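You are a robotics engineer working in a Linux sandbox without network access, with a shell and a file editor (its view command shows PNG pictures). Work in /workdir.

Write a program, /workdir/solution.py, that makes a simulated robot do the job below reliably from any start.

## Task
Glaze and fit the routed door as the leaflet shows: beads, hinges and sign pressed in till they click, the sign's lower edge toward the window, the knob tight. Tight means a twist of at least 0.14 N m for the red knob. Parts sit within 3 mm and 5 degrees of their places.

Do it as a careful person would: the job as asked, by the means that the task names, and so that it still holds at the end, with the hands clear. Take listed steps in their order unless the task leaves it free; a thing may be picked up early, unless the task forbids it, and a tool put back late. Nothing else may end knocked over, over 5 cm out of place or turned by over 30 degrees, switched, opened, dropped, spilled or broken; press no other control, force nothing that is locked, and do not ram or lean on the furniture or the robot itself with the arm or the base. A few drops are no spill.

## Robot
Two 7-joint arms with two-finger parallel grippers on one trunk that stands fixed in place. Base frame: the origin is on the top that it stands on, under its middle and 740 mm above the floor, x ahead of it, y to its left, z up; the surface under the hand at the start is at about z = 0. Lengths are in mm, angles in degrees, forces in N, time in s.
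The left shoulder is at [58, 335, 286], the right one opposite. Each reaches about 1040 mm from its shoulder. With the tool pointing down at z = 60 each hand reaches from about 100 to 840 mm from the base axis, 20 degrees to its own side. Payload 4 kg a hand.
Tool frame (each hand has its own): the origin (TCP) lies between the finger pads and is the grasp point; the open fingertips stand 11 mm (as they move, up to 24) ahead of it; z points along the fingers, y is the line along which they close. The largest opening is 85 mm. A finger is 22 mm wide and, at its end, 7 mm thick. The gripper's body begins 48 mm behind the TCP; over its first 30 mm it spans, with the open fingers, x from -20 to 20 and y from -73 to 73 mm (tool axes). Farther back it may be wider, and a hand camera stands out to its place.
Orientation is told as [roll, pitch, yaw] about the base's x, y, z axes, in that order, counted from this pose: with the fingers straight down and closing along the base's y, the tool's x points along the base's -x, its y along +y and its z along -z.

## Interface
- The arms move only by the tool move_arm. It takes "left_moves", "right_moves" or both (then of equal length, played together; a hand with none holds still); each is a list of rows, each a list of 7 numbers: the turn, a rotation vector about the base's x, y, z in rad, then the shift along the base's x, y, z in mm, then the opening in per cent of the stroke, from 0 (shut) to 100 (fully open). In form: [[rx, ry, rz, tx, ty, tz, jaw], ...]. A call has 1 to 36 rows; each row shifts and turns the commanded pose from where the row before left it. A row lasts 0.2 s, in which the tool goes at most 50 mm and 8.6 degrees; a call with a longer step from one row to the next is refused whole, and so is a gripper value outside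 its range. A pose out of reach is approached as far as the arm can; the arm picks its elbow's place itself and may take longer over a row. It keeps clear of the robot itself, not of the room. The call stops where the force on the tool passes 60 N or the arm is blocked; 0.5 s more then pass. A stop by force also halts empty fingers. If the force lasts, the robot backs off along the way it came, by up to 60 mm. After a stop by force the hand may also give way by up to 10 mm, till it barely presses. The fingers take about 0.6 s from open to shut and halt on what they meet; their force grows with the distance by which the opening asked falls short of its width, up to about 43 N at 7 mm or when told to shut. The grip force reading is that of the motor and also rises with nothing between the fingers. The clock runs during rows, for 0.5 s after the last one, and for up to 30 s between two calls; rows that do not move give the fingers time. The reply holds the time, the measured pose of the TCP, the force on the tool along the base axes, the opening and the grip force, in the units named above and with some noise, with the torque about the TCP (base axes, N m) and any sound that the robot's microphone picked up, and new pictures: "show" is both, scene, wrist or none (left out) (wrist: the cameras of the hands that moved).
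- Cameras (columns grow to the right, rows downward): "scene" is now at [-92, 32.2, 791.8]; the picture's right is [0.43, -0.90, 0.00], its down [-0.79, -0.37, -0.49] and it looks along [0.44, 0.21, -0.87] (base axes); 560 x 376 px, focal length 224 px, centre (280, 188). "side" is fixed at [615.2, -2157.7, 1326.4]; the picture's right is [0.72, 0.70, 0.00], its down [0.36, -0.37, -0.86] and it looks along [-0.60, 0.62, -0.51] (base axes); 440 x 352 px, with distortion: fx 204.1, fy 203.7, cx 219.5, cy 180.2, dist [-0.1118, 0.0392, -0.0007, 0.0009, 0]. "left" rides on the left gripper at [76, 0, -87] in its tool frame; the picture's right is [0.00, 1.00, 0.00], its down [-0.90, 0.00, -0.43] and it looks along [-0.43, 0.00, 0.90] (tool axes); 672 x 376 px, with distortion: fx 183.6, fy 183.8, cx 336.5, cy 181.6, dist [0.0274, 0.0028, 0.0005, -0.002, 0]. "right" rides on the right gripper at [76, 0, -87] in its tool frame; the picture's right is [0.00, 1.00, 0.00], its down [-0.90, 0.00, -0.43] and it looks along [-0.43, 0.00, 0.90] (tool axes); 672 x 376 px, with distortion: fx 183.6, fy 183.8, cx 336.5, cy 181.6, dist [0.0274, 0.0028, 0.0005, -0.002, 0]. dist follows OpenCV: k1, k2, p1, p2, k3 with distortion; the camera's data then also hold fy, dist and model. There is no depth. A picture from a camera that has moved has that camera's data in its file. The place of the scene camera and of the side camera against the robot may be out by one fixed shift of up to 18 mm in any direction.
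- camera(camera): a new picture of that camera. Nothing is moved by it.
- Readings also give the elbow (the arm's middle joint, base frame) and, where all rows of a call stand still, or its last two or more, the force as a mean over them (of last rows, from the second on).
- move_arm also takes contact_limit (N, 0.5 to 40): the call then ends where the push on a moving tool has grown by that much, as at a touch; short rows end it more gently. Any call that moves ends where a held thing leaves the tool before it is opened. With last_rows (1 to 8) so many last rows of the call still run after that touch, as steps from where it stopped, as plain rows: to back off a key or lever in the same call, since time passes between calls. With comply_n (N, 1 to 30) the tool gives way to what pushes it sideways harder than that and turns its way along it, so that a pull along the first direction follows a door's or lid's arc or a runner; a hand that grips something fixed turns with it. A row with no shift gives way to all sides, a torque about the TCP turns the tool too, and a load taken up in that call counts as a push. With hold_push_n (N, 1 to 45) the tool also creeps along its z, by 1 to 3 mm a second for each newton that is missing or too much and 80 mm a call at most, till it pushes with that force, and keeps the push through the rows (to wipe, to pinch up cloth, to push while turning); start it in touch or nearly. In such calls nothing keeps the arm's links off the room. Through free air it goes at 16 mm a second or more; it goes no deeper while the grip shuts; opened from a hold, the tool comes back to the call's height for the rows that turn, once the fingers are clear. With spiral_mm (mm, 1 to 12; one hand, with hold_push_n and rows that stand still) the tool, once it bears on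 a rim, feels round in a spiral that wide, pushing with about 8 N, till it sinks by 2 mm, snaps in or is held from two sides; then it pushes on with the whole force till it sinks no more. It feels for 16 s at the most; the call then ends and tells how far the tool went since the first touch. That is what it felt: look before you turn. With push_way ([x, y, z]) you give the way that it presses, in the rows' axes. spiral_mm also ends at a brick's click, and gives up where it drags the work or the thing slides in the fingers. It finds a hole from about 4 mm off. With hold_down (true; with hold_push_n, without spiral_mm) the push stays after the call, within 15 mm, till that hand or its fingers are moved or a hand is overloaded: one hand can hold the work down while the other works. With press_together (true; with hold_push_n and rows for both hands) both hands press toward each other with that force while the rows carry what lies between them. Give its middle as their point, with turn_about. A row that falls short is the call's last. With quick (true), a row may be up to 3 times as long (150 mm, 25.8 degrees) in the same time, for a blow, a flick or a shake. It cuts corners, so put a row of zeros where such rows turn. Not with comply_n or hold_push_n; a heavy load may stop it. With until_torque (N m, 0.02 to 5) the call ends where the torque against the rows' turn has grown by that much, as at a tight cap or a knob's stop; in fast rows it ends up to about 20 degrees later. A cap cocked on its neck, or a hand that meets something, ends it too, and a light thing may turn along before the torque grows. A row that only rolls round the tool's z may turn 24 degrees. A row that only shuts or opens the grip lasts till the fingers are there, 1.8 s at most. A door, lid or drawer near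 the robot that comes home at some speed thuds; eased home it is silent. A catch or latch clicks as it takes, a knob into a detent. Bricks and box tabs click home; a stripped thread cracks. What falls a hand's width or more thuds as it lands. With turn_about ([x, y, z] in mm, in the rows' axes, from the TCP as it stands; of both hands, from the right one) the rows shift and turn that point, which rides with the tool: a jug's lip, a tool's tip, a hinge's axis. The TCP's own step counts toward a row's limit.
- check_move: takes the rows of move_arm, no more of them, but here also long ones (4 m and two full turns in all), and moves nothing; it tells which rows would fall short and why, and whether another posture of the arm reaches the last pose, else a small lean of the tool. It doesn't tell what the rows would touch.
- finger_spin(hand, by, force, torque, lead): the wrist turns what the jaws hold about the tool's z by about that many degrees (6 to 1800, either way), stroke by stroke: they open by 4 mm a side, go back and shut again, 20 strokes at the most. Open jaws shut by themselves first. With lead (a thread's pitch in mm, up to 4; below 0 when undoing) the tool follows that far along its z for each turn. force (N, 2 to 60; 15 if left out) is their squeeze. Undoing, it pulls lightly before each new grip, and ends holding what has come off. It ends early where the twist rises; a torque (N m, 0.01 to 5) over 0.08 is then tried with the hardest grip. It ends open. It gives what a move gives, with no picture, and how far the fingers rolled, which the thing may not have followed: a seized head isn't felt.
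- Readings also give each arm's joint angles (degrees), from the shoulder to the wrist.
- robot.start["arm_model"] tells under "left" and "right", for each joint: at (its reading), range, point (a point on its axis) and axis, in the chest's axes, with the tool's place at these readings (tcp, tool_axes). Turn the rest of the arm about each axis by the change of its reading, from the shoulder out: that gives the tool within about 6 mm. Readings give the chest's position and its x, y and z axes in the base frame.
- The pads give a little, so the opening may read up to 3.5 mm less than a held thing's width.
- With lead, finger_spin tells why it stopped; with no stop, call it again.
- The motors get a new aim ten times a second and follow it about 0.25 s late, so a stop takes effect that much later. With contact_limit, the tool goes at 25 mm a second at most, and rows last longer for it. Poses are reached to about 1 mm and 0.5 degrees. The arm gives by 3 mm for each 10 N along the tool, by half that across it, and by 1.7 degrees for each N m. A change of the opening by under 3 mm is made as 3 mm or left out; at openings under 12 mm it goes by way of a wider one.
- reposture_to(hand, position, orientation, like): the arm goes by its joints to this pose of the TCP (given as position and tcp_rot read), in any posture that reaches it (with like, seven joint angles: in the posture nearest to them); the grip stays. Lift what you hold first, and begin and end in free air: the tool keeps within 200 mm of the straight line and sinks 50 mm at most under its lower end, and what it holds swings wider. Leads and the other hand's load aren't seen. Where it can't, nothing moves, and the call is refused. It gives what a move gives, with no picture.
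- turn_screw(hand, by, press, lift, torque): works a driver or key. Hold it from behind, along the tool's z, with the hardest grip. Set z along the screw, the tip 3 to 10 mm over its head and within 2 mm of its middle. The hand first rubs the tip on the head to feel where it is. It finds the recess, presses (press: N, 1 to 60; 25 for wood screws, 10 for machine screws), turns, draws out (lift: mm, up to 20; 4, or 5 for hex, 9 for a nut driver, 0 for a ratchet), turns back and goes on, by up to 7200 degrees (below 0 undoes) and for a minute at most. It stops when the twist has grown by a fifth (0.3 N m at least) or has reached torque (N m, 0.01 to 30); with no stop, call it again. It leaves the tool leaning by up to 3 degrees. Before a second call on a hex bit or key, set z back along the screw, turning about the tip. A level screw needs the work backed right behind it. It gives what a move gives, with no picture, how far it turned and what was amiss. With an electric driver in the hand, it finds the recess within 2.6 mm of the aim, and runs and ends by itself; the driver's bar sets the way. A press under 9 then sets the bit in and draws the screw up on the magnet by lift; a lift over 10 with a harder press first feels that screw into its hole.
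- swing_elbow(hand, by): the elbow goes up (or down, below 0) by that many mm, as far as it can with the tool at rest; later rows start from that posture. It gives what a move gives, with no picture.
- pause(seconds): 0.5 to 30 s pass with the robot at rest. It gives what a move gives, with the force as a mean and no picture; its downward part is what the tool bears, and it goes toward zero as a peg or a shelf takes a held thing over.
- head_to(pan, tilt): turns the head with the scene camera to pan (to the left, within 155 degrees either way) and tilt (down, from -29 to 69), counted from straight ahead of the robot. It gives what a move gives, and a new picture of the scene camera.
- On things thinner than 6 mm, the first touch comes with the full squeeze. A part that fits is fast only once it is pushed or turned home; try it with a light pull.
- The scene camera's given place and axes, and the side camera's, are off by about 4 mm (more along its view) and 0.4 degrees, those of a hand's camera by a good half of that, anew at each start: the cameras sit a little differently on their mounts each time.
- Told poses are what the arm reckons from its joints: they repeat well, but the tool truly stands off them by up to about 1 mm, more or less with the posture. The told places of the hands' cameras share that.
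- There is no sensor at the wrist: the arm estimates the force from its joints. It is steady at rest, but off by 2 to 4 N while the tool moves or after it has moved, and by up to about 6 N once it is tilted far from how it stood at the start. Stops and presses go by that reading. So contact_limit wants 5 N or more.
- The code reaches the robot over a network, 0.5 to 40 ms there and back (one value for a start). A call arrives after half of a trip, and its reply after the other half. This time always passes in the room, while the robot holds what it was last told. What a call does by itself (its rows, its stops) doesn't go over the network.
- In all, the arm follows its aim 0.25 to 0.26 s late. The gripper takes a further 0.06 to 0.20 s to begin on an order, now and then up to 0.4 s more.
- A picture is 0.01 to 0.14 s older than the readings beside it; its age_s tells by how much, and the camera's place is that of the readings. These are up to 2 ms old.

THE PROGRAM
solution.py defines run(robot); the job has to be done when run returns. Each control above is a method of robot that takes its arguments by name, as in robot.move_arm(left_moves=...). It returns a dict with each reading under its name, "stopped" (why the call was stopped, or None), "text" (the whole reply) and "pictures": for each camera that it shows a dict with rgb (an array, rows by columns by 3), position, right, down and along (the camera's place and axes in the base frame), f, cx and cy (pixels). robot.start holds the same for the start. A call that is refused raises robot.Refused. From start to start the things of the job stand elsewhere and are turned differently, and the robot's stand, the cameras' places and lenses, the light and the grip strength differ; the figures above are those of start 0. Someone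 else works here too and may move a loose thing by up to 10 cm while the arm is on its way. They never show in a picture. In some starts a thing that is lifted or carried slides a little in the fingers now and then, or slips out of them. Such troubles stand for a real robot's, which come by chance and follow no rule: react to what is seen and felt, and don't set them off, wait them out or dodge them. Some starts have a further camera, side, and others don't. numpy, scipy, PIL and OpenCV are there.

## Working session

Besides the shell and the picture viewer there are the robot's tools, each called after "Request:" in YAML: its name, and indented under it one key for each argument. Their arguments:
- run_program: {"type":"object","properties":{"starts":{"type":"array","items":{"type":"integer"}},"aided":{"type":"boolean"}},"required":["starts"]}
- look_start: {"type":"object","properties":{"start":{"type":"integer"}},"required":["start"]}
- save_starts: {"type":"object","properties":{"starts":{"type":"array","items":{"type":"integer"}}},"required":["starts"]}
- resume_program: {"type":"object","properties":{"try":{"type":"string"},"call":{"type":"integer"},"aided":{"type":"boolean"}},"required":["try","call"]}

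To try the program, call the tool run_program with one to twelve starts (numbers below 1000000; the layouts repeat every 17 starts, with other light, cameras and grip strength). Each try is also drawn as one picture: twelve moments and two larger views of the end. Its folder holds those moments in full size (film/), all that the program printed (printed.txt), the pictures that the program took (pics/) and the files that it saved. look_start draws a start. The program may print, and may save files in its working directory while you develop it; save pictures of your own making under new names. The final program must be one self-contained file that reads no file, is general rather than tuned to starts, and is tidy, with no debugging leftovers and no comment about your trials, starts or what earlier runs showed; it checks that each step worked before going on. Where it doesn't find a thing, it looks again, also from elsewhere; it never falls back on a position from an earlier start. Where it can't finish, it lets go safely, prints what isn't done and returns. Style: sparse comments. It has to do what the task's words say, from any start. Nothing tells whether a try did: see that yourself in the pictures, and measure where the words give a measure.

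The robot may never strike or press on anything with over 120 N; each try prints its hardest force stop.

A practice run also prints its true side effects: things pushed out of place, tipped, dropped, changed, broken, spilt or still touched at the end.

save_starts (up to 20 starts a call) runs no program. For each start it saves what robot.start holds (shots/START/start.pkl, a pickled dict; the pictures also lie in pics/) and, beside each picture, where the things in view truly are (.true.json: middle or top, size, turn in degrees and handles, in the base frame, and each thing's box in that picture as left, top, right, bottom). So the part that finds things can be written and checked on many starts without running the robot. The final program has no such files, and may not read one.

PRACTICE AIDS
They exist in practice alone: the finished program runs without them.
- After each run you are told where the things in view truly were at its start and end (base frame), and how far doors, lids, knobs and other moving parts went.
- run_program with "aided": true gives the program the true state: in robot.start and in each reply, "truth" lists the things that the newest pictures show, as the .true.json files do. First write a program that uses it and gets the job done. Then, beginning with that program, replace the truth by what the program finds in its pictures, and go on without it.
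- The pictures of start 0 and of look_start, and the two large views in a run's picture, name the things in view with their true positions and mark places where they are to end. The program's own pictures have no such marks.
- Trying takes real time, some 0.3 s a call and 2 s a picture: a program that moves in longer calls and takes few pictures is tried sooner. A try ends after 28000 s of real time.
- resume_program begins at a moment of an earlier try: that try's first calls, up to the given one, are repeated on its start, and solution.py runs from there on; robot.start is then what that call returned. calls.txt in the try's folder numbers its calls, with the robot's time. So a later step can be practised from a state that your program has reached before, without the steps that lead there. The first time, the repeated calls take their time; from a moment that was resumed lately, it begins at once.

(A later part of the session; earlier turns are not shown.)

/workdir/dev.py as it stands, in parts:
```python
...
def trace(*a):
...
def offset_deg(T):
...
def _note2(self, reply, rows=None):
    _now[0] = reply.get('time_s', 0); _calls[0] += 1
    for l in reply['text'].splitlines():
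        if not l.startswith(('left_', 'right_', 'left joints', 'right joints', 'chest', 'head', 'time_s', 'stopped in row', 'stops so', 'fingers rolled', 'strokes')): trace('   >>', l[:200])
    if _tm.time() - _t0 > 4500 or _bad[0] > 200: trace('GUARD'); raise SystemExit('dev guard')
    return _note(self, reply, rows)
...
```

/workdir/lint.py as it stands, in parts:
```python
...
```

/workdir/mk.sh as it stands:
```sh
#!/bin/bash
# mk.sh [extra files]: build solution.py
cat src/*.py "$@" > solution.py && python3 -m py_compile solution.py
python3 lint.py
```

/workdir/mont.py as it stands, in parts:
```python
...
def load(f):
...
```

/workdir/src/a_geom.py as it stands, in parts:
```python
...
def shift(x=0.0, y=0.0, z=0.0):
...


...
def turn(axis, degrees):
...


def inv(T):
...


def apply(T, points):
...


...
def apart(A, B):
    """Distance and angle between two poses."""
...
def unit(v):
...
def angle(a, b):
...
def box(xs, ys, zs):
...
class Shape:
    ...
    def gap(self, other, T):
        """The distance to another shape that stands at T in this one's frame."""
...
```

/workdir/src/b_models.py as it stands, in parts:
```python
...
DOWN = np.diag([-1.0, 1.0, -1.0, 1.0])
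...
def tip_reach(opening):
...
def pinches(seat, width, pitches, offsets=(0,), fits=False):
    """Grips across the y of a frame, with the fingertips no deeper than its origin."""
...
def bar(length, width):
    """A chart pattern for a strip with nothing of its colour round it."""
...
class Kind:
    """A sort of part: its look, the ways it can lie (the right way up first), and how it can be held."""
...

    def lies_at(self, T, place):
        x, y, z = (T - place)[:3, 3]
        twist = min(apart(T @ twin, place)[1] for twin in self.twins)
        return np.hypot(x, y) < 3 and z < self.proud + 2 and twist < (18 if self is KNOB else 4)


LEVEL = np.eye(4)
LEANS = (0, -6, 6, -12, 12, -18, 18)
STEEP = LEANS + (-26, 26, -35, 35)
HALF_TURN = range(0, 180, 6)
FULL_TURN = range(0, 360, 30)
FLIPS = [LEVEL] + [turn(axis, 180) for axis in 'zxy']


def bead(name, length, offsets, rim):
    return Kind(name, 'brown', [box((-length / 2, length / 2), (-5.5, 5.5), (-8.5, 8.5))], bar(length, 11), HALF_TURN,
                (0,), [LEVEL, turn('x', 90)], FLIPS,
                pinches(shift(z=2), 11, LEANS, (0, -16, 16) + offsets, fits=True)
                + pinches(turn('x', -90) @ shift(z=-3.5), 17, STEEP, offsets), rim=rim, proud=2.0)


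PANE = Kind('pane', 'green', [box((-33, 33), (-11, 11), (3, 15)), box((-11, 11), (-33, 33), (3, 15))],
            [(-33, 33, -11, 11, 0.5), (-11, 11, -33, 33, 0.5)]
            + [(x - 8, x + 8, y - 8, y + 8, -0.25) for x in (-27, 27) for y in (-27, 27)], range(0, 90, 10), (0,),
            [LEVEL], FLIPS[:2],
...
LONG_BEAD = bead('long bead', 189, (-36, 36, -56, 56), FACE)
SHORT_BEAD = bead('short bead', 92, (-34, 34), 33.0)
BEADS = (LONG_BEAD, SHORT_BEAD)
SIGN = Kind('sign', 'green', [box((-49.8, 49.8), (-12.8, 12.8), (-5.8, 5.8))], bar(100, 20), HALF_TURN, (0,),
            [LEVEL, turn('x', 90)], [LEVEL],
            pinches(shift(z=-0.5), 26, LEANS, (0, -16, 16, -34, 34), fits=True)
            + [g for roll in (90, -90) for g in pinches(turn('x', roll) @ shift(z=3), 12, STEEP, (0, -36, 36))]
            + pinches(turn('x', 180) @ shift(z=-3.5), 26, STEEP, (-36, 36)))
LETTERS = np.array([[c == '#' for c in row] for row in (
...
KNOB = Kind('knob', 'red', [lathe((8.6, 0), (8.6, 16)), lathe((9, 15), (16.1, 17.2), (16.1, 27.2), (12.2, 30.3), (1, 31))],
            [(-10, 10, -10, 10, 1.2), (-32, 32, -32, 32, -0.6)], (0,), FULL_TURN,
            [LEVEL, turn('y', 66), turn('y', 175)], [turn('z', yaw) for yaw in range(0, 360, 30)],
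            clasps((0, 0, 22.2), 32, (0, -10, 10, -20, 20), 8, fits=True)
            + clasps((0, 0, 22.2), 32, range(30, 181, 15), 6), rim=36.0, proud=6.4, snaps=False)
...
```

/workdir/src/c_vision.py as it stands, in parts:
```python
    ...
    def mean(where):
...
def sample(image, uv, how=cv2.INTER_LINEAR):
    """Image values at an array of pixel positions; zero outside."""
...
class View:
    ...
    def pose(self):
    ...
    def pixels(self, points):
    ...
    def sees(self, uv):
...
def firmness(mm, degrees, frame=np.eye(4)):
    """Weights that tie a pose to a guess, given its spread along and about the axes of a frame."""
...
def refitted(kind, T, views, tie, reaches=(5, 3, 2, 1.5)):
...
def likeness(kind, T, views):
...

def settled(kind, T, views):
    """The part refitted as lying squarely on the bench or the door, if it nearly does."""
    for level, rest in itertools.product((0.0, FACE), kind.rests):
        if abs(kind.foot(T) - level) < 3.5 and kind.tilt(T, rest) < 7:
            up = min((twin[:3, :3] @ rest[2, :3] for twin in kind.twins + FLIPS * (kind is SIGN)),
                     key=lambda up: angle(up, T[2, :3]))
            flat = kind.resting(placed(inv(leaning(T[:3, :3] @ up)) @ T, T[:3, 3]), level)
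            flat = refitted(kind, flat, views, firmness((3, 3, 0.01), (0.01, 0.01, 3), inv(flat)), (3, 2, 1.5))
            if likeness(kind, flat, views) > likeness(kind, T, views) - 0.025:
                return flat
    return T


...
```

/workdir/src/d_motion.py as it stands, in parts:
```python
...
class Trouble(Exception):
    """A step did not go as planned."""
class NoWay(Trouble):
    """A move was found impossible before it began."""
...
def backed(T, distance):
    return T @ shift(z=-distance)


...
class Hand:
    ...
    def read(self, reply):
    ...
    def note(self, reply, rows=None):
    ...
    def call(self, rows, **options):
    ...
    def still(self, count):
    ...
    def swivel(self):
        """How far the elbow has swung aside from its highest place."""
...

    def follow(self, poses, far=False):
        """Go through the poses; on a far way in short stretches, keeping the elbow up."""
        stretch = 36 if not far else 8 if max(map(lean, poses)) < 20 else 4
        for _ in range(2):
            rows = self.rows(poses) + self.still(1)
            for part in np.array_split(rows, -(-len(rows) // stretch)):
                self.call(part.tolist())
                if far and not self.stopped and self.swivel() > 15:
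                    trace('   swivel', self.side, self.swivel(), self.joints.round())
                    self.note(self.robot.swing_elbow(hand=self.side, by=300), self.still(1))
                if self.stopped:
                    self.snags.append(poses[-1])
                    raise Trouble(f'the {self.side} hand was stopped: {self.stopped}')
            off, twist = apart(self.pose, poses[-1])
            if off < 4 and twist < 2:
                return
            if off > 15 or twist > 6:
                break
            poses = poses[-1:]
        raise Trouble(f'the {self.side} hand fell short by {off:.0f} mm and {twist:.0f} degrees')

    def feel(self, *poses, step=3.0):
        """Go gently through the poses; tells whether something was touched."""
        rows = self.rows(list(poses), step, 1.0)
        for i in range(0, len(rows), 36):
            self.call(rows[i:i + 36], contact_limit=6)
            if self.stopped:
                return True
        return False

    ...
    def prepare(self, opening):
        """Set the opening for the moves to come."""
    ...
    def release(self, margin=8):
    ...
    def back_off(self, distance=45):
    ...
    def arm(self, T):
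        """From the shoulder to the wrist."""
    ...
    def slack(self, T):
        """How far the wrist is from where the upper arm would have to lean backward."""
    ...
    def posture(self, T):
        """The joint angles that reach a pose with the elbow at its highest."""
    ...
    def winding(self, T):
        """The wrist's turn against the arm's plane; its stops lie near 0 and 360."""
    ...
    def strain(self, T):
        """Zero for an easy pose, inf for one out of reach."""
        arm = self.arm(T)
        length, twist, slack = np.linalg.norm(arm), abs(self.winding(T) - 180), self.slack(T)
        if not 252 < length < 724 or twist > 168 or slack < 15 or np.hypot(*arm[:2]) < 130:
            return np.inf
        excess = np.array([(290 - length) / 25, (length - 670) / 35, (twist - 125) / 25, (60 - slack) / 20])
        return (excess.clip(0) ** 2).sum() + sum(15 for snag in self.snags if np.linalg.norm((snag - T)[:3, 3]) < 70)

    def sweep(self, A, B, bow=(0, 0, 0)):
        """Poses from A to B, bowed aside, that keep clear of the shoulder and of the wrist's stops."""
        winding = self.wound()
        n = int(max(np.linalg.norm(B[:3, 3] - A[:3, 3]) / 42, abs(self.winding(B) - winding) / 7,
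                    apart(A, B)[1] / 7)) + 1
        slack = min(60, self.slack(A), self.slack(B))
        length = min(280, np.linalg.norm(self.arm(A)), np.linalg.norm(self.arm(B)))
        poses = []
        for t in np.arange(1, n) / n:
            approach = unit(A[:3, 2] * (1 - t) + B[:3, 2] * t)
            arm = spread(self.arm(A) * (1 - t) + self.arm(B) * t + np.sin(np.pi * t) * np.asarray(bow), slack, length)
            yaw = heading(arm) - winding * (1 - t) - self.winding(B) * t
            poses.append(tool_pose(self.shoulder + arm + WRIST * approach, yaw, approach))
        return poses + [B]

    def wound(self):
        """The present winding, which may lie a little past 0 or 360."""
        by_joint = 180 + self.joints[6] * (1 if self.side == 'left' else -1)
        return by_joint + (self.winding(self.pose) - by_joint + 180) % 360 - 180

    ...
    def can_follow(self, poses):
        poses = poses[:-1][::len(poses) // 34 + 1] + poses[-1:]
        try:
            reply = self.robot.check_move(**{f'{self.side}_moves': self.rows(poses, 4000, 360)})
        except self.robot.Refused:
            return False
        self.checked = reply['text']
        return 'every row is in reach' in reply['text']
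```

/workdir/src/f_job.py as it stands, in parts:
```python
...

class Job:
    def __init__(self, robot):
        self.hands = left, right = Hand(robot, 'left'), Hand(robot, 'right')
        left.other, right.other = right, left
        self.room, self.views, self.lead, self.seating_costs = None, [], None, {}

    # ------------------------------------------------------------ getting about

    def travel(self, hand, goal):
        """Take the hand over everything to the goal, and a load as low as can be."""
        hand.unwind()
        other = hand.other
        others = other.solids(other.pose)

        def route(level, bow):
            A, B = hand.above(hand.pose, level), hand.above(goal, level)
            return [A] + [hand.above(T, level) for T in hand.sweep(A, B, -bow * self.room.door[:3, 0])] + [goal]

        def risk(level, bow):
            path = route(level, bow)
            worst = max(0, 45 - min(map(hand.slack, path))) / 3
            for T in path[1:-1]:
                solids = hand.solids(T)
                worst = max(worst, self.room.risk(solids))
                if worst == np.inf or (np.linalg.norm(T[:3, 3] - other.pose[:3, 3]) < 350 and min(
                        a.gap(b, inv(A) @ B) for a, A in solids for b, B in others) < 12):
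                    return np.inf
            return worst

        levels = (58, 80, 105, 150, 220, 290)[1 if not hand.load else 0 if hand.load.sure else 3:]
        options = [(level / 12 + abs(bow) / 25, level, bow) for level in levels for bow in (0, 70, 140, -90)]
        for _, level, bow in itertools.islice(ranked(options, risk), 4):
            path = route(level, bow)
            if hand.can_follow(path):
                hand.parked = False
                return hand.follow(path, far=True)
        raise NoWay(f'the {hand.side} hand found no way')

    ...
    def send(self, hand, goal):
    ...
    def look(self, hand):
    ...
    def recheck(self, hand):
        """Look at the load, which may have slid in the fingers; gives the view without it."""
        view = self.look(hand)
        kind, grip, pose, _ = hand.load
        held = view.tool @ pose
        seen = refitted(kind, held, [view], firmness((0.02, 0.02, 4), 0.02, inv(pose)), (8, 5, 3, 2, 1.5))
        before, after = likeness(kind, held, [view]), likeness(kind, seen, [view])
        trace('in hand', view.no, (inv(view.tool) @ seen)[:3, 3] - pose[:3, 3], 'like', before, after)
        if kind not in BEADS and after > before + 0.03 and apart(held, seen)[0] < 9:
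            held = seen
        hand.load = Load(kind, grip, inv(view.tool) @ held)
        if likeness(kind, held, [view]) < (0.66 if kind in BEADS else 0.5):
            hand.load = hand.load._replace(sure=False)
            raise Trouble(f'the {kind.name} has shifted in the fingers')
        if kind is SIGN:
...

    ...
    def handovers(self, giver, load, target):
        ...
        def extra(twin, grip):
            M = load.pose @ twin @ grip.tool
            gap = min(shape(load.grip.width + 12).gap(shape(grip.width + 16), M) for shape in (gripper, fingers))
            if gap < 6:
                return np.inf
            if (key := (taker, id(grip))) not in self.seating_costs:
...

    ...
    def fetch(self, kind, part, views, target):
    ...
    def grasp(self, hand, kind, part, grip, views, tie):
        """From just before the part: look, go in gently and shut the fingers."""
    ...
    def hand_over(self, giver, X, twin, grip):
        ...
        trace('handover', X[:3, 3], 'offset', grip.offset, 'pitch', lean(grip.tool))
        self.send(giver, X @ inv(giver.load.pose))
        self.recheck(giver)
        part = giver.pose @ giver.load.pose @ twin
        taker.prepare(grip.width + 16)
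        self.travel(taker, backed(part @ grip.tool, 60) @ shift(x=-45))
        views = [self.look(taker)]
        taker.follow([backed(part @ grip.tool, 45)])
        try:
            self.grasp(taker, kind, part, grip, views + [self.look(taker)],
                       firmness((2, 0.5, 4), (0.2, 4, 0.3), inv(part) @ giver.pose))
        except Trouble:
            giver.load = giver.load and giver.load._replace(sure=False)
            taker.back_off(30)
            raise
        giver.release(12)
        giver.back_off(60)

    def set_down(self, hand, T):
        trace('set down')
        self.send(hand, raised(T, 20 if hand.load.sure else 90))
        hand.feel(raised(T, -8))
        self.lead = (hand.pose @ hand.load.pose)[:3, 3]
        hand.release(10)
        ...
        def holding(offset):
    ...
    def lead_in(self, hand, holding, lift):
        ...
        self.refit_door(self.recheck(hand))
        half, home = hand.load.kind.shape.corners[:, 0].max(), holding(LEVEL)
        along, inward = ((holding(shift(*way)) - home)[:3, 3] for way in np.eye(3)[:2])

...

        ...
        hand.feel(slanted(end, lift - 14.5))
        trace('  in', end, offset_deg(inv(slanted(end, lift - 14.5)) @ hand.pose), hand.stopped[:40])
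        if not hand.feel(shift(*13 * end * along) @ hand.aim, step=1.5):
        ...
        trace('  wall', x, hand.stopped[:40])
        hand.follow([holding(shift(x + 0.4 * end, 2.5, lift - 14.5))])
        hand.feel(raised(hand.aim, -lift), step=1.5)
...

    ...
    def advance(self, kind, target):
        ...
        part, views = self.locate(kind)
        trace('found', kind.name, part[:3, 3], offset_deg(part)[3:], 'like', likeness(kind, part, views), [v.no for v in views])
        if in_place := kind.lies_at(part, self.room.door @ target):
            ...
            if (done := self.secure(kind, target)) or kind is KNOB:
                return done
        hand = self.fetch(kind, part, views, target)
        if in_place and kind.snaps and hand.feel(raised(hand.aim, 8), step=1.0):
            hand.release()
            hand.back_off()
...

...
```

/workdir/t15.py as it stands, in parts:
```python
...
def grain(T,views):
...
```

```bash
cd /workdir; cat runs/02[1]*/trace.txt runs/019*/trace.txt | grep " check " | sed -E 's/.*\(row [0-9]+: ([^;]*);.*/\1/' | cut -c1-100 | sort | uniq -c | sort -rn | head -20
cat > ed.py <<'E'
def sub(f, a, b):
    s=open(f).read(); assert s.count(a)==1, (f,a,s.count(a)); open(f,'w').write(s.replace(a,b))
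def cut(f, a, b, new):
    s=open(f).read(); i=s.index(a); j=s.index(b,i); open(f,'w').write(s[:i]+new+s[j:])
A,B,C,D,E,F=[f'src/{n}.py' for n in 'a_geom b_models c_vision d_motion e_room f_job'.split()]
E
python3 - <<'EE'
from ed import *
cut(B,"    def lies_at(","LEVEL = np.eye",'''    def lies_at(self, T, place):
        x, y, z = (inv(place) @ T)[:3, 3]
        twist = min(apart(T @ twin, place)[1] for twin in (FLIPS if self in BEADS else self.twins))
        if self in BEADS:
            x /= 4      # its ends are hard to see there
        return np.hypot(x, y) < 3 and z < self.proud + 2 and twist < (18 if self is KNOB else 4)


''')
cut(B,"FLIPS = ","PANE = ",'''FLIPS = [LEVEL] + [turn(axis, 180) for axis in 'zxy']
ROLLS = [turn('x', roll) for roll in (0, 90, -90, 180)]


def bead(name, length, offsets, rim):
    return Kind(name, 'brown', [box((-length / 2, length / 2), (-5.5, 5.5), (-8.5, 8.5))], bar(length, 11), HALF_TURN,
                (0,), ROLLS, FLIPS[:2],
                pinches(shift(z=2), 11, LEANS, (0, -16, 16) + offsets, fits=True)
                + [g for roll in ROLLS[1:3] for g in pinches(roll @ shift(z=-3.5), 17, STEEP, offsets)]
                + pinches(ROLLS[3] @ shift(z=2), 11, LEANS), rim=rim, proud=2.0)


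''')
sub(B,"BEADS = (LONG_BEAD, SHORT_BEAD)\n","BEADS = (LONG_BEAD, SHORT_BEAD)\nGRAIN = (-6, -6, 1, 5, 4, 8)     # how much lighter a bead's side is 1 to 6 mm above its middle than below\n")
sub(B,"            [LEVEL, turn('x', 90)], [LEVEL],\n","            ROLLS, [LEVEL],\n")
sub(B,'''[g for roll in (90, -90) for g in pinches(turn('x', roll) @ shift(z=3), 12, STEEP, (0, -36, 36))]
            + pinches(turn('x', 180) @ shift(z=-3.5), 26, STEEP, (-36, 36)))''','''[g for roll in ROLLS[1:3] for g in pinches(roll @ shift(z=3), 12, STEEP, (0, -36, 36))]
            + pinches(ROLLS[3] @ shift(z=-3.5), 26, STEEP, (0, -36, 36)))''')
sub(C,"def settled(",'''def grain(T, views):
    """Above zero if a bead's grain shows that its top is on top at this pose."""
    score = 0.0
    for view in views:
        facing = unit(apply(inv(T), view.pose[:3, 3]))[1]
        upper = box(range(-40, 41, 4), (5.5 * np.sign(facing),), range(1, 7))
        uv = view.pixels(apply(T, [upper, upper * (1, 1, -1)]))
        light = np.log(sample(view.rgb[..., 0].astype(np.float32), uv).clip(1)) * view.sees(uv).all(0)
        score += facing ** 2 * (light[0] - light[1]).reshape(-1, 6).mean(0) @ GRAIN
    return score


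def settled(''')
sub(C,'''            up = min((twin[:3, :3] @ rest[2, :3] for twin in kind.twins + FLIPS * (kind is SIGN)),
                     key=lambda up: angle(up, T[2, :3]))
''','''            up = min((twin[:3, :3] @ rest[2, :3] for twin in kind.twins), key=lambda up: angle(up, T[2, :3]))
''')
sub(C,'''            return T
    return None''','''            if kind in BEADS:
                return max(T, T @ ROLLS[3], key=lambda T: grain(T, views) + 0.6 * T[2, 2])
            return T
    return None''')

cut(D,"    def follow(","    def feel(",'''    def go_on(self, goal):
        if self.stopped:
            self.snags.append(goal)
            raise Trouble(f'the {self.side} hand was stopped: {self.stopped}')

    def follow(self, poses):
        for _ in range(2):
            rows = self.rows(poses) + self.still(1)
            for i in range(0, len(rows), 36):
                self.call(rows[i:i + 36])
                self.go_on(poses[-1])
            off, twist = apart(self.pose, poses[-1])
            if off < 4 and twist < 2:
                return
            if off > 15 or twist > 6:
                break
            poses = poses[-1:]
        self.snags.append(poses[-1])
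        raise Trouble(f'the {self.side} hand fell short by {off:.0f} mm and {twist:.0f} degrees')

    def hop(self, T):
        """Go by the joints, into the arm's usual posture."""
        orientation = Rotation.from_matrix((T @ DOWN)[:3, :3]).as_euler('xyz', degrees=True)
        try:
            self.note(self.robot.reposture_to(hand=self.side, position=T[:3, 3].tolist(),
                                              orientation=orientation.tolist(), like=self.posture(T).tolist()))
        except self.robot.Refused:
            trace('   hop refused', self.side, T[:3, 3])
            raise NoWay(f'the {self.side} arm found no way') from None
        self.go_on(T)
        self.aim = T

    def journey(self, poses):
        """Go a long way through free air; by rows alone the elbow would sag and a leaning wrist flip over."""
        if max(map(lean, poses)) > 20 or np.abs(self.joints - self.posture(self.pose)).max() > 120:
            self.follow(poses[:1])
            for T in poses[-2:0:-4][::-1]:
                self.hop(T)
            return self.follow(poses[-1:])
        for stretch in np.array_split(poses, len(poses) // 9 + 1):
            self.follow(list(stretch))
            if self.swivel() > 15:
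                trace('   swivel', self.side, self.swivel(), self.joints.round())
                self.note(self.robot.swing_elbow(hand=self.side, by=300), self.still(1))

''')
cut(D,"        length, twist, slack = np","    def sweep(",'''        length, slack, twist = np.linalg.norm(arm), self.slack(T), abs(self.winding(T) - 180)
        if not 252 < length < 724 or twist > 168 or slack < 15 or np.hypot(*arm[:2]) < 130:
            return np.inf
        roll, bend, turned = np.abs(self.posture(T)[4:])
        if roll > 160 or bend > 112 or turned > 168:
            return np.inf
        excess = np.array([(290 - length) / 25, (length - 670) / 35, (60 - slack) / 20, (max(twist, turned) - 125) / 25,
                           (18 - bend) / 8, (5 - bend * np.cos(np.radians(roll))) / 8])
        return (excess.clip(0) ** 2).sum() + sum(15 for snag in self.snags if np.linalg.norm((snag - T)[:3, 3]) < 70)

''')
sub(D,"by_joint = 180 + self.joints[6] * (1 if self.side == 'left' else -1)","by_joint = 180 + np.sign(self.shoulder[1]) * (self.joints[6] + self.joints[4] * np.cos(np.radians(self.joints[5])))")
sub(D,'''        return 'every row is in reach' in reply['text']''','''        return 'every row is in reach' in reply['text'] or 'at its end' in reply['text'] and max(map(lean, poses + [self.pose])) > 20''')
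sub(F,"return hand.follow(path, far=True)","return hand.journey(path)")
sub(F,"hand.follow(path, far=True)","hand.journey(path)")
sub(F,"< (0.66 if kind in BEADS else 0.5)","< (0.72 if kind in BEADS else 0.5)")
sub(F,'''            gap = min(shape(load.grip.width + 12).gap(shape(grip.width + 16), M) for shape in (gripper, fingers))
            if gap < 6:
''','''            if (gap := clearance(load.grip, grip, M)) < 6:
''')
sub(F,'''            M = load.pose @ twin @ grip.tool
            if (gap := clearance(load.grip, grip, M)) < 6:
''','''            if (gap := clearance(load, twin, grip)) < 6:
''')
sub(F,"class Job:",'''def clearance(load, twin, grip):
    """The gap between the hand that holds a load and the one that comes to take it."""
    taker = load.pose @ twin @ grip.tool
    return min(shape(load.grip.width + 12).gap(shape(grip.width + 16), taker) for shape in (gripper, fingers))


class Job:''')
cut(F,"        self.send(giver, X @ inv(giver.load.pose))","        giver.release(12)",'''        self.send(giver, X @ inv(giver.load.pose))
        taker.prepare(grip.width + 16)
        self.travel(taker, backed(X @ twin @ grip.tool, 60) @ shift(x=-45))
        views = [self.look(taker), self.look(giver)]
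        tie = firmness((3, 0.5, 4), (0.2, 5, 0.3), inv(giver.load.pose))
        pads = shift(z=tip_reach(giver.load.grip.width) - 4)
        swings = [giver.pose @ pads @ turn('y', swing) @ inv(pads) @ giver.load.pose for swing in range(-72, 73, 8)]
        swings = sorted(swings, key=lambda T: -likeness(kind, T, views))[:3]
        part = max((refitted(kind, T, views, tie, (8, 5, 3, 2)) for T in swings), key=lambda T: likeness(kind, T, views))
        trace('swung', views[0].no, offset_deg(inv(giver.pose @ pads) @ part @ inv(giver.load.pose) @ pads), 'like', [round(likeness(kind, part, [v]), 2) for v in views])
        giver.load = giver.load._replace(pose=inv(giver.pose) @ part, sure=likeness(kind, part, views) > 0.7)
        if not giver.load.sure or clearance(giver.load, twin, grip) < 3 or taker.strain(part @ twin @ grip.tool) > 20:
            raise Trouble(f'the {kind.name} has swung in the fingers')
        taker.follow([backed(part @ twin @ grip.tool, 45)])
        try:
            self.grasp(taker, kind, part @ twin, grip, [views[0], self.look(taker)],
                       firmness((2, 0.5, 2), (0.2, 2, 0.3), inv(part @ twin) @ giver.pose))
        except Trouble:
            giver.load = giver.load and giver.load._replace(sure=False)
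            taker.back_off(30)
            raise
''')
cut(F,"        half, home = hand.load","        trace('  in', end",'''        kind, home = hand.load.kind, holding(LEVEL)
        half, dip = kind.shape.corners[:, 0].max(), 5.5 if kind is LONG_BEAD else 8.5
        along, inward = ((holding(shift(*way)) - home)[:3, 3] for way in np.eye(3)[:2])
        low = lift - 9 - dip

        def slanted(end, z):
            heel = shift(end * half, 0, dip - 8.5)
            slant = turn('y', end * np.degrees((dip + 10) / 2 / half))
            return holding(shift(-5 * end, 2.5, z) @ heel @ slant @ inv(heel))

        end = min((1, -1), key=lambda end: 3 * slanted(end, 0)[2, 3] + min(hand.strain(slanted(end, lift)), 99))
        hand.follow([slanted(end, lift)])
        hand.feel(slanted(end, low))
''')
sub(F,"inv(slanted(end, lift - 14.5))","inv(slanted(end, low))")
sub(F,"2.5, lift - 14.5))])","2.5, low))])")
sub(F,'''                return done
        hand = self.fetch(''','''                return done
            if kind in BEADS:
                part = self.room.door @ target @ ROLLS[3]    # it catches only the right way up
        hand = self.fetch(''')
sub(F,"'like', likeness(kind, part, views), [v.no for v in views])","'like', likeness(kind, part, views), [v.no for v in views], grain(part, views) if kind in BEADS else '')")
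EE
sed -i "s/'fingers rolled', 'strokes')/'fingers rolled', 'strokes', 'left hand out of', 'right hand out of', 'hardest press')/" dev.py
./mk.sh dev.py; cat t11.py | head -30
```

```text
    276 joint 1 at its end (1 is at the shoulder)
    206 the arm would meet the other arm
    107 joint 1, 3 at its end (1 is at the shoulder)
     69 joint 1, 6 at its end (1 is at the shoulder)
     50 joint 1, 7 at its end (1 is at the shoulder)
     16 joint 6, 7 at its end (1 is at the shoulder)
      2 the arm would meet the robot's body
      1 joint 4 at its end (1 is at the shoulder)
exec(open('off.py').read())
import cProfile, pstats
def trace(*a): print(*a)
st=pickle.load(open('shots/5/start.pkl','rb')); rb=types.SimpleNamespace(start=st)
job=Job(rb); d='runs/016_start5'
vs=loadv(d,[1,2]); door=loadv(d,[34])[0].rec['door']
job.room=Room(door,vs,[h.shoulder for h in job.hands]); job.views=vs
job.room.parts=[(PANE,STEPS[0][1][0])]
for kind,nos,pt,tg in ((LONG_BEAD,[34,35,36],(124,86,5),STEPS[1][1][1]),(SHORT_BEAD,[45,46,47],(308,13,5),STEPS[2][1][0]),(HINGE,[75,76,77],(497,590,5),STEPS[4][1][0])):
    views=[marked(v) for v in loadv(d,nos)]; part=recognised(kind,views,np.array(pt,float)); job.seating_costs={}
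    t=time.time(); pr=cProfile.Profile(); pr.enable()
    for cost,hand,p,grip in itertools.islice(job.picks(kind,part,views,tg),2): print(kind.name,cost,hand.side,grip.offset,grip.fits,lean(p@grip.tool),time.time()-t)
    pr.disable()
    if kind is LONG_BEAD: pstats.Stats(pr).sort_stats('cumtime').print_stats(14)
print([ (k.name, k.touches[0].tool[2,3]) for k,_ in STEPS])
```

```bash
cd /workdir; wc -l src/*.py dev.py solution.py
```

```text
   154 src/a_geom.py
   176 src/b_models.py
   365 src/c_vision.py
   277 src/d_motion.py
   111 src/e_room.py
   578 src/f_job.py
    74 dev.py
  1735 solution.py
  3470 total
```

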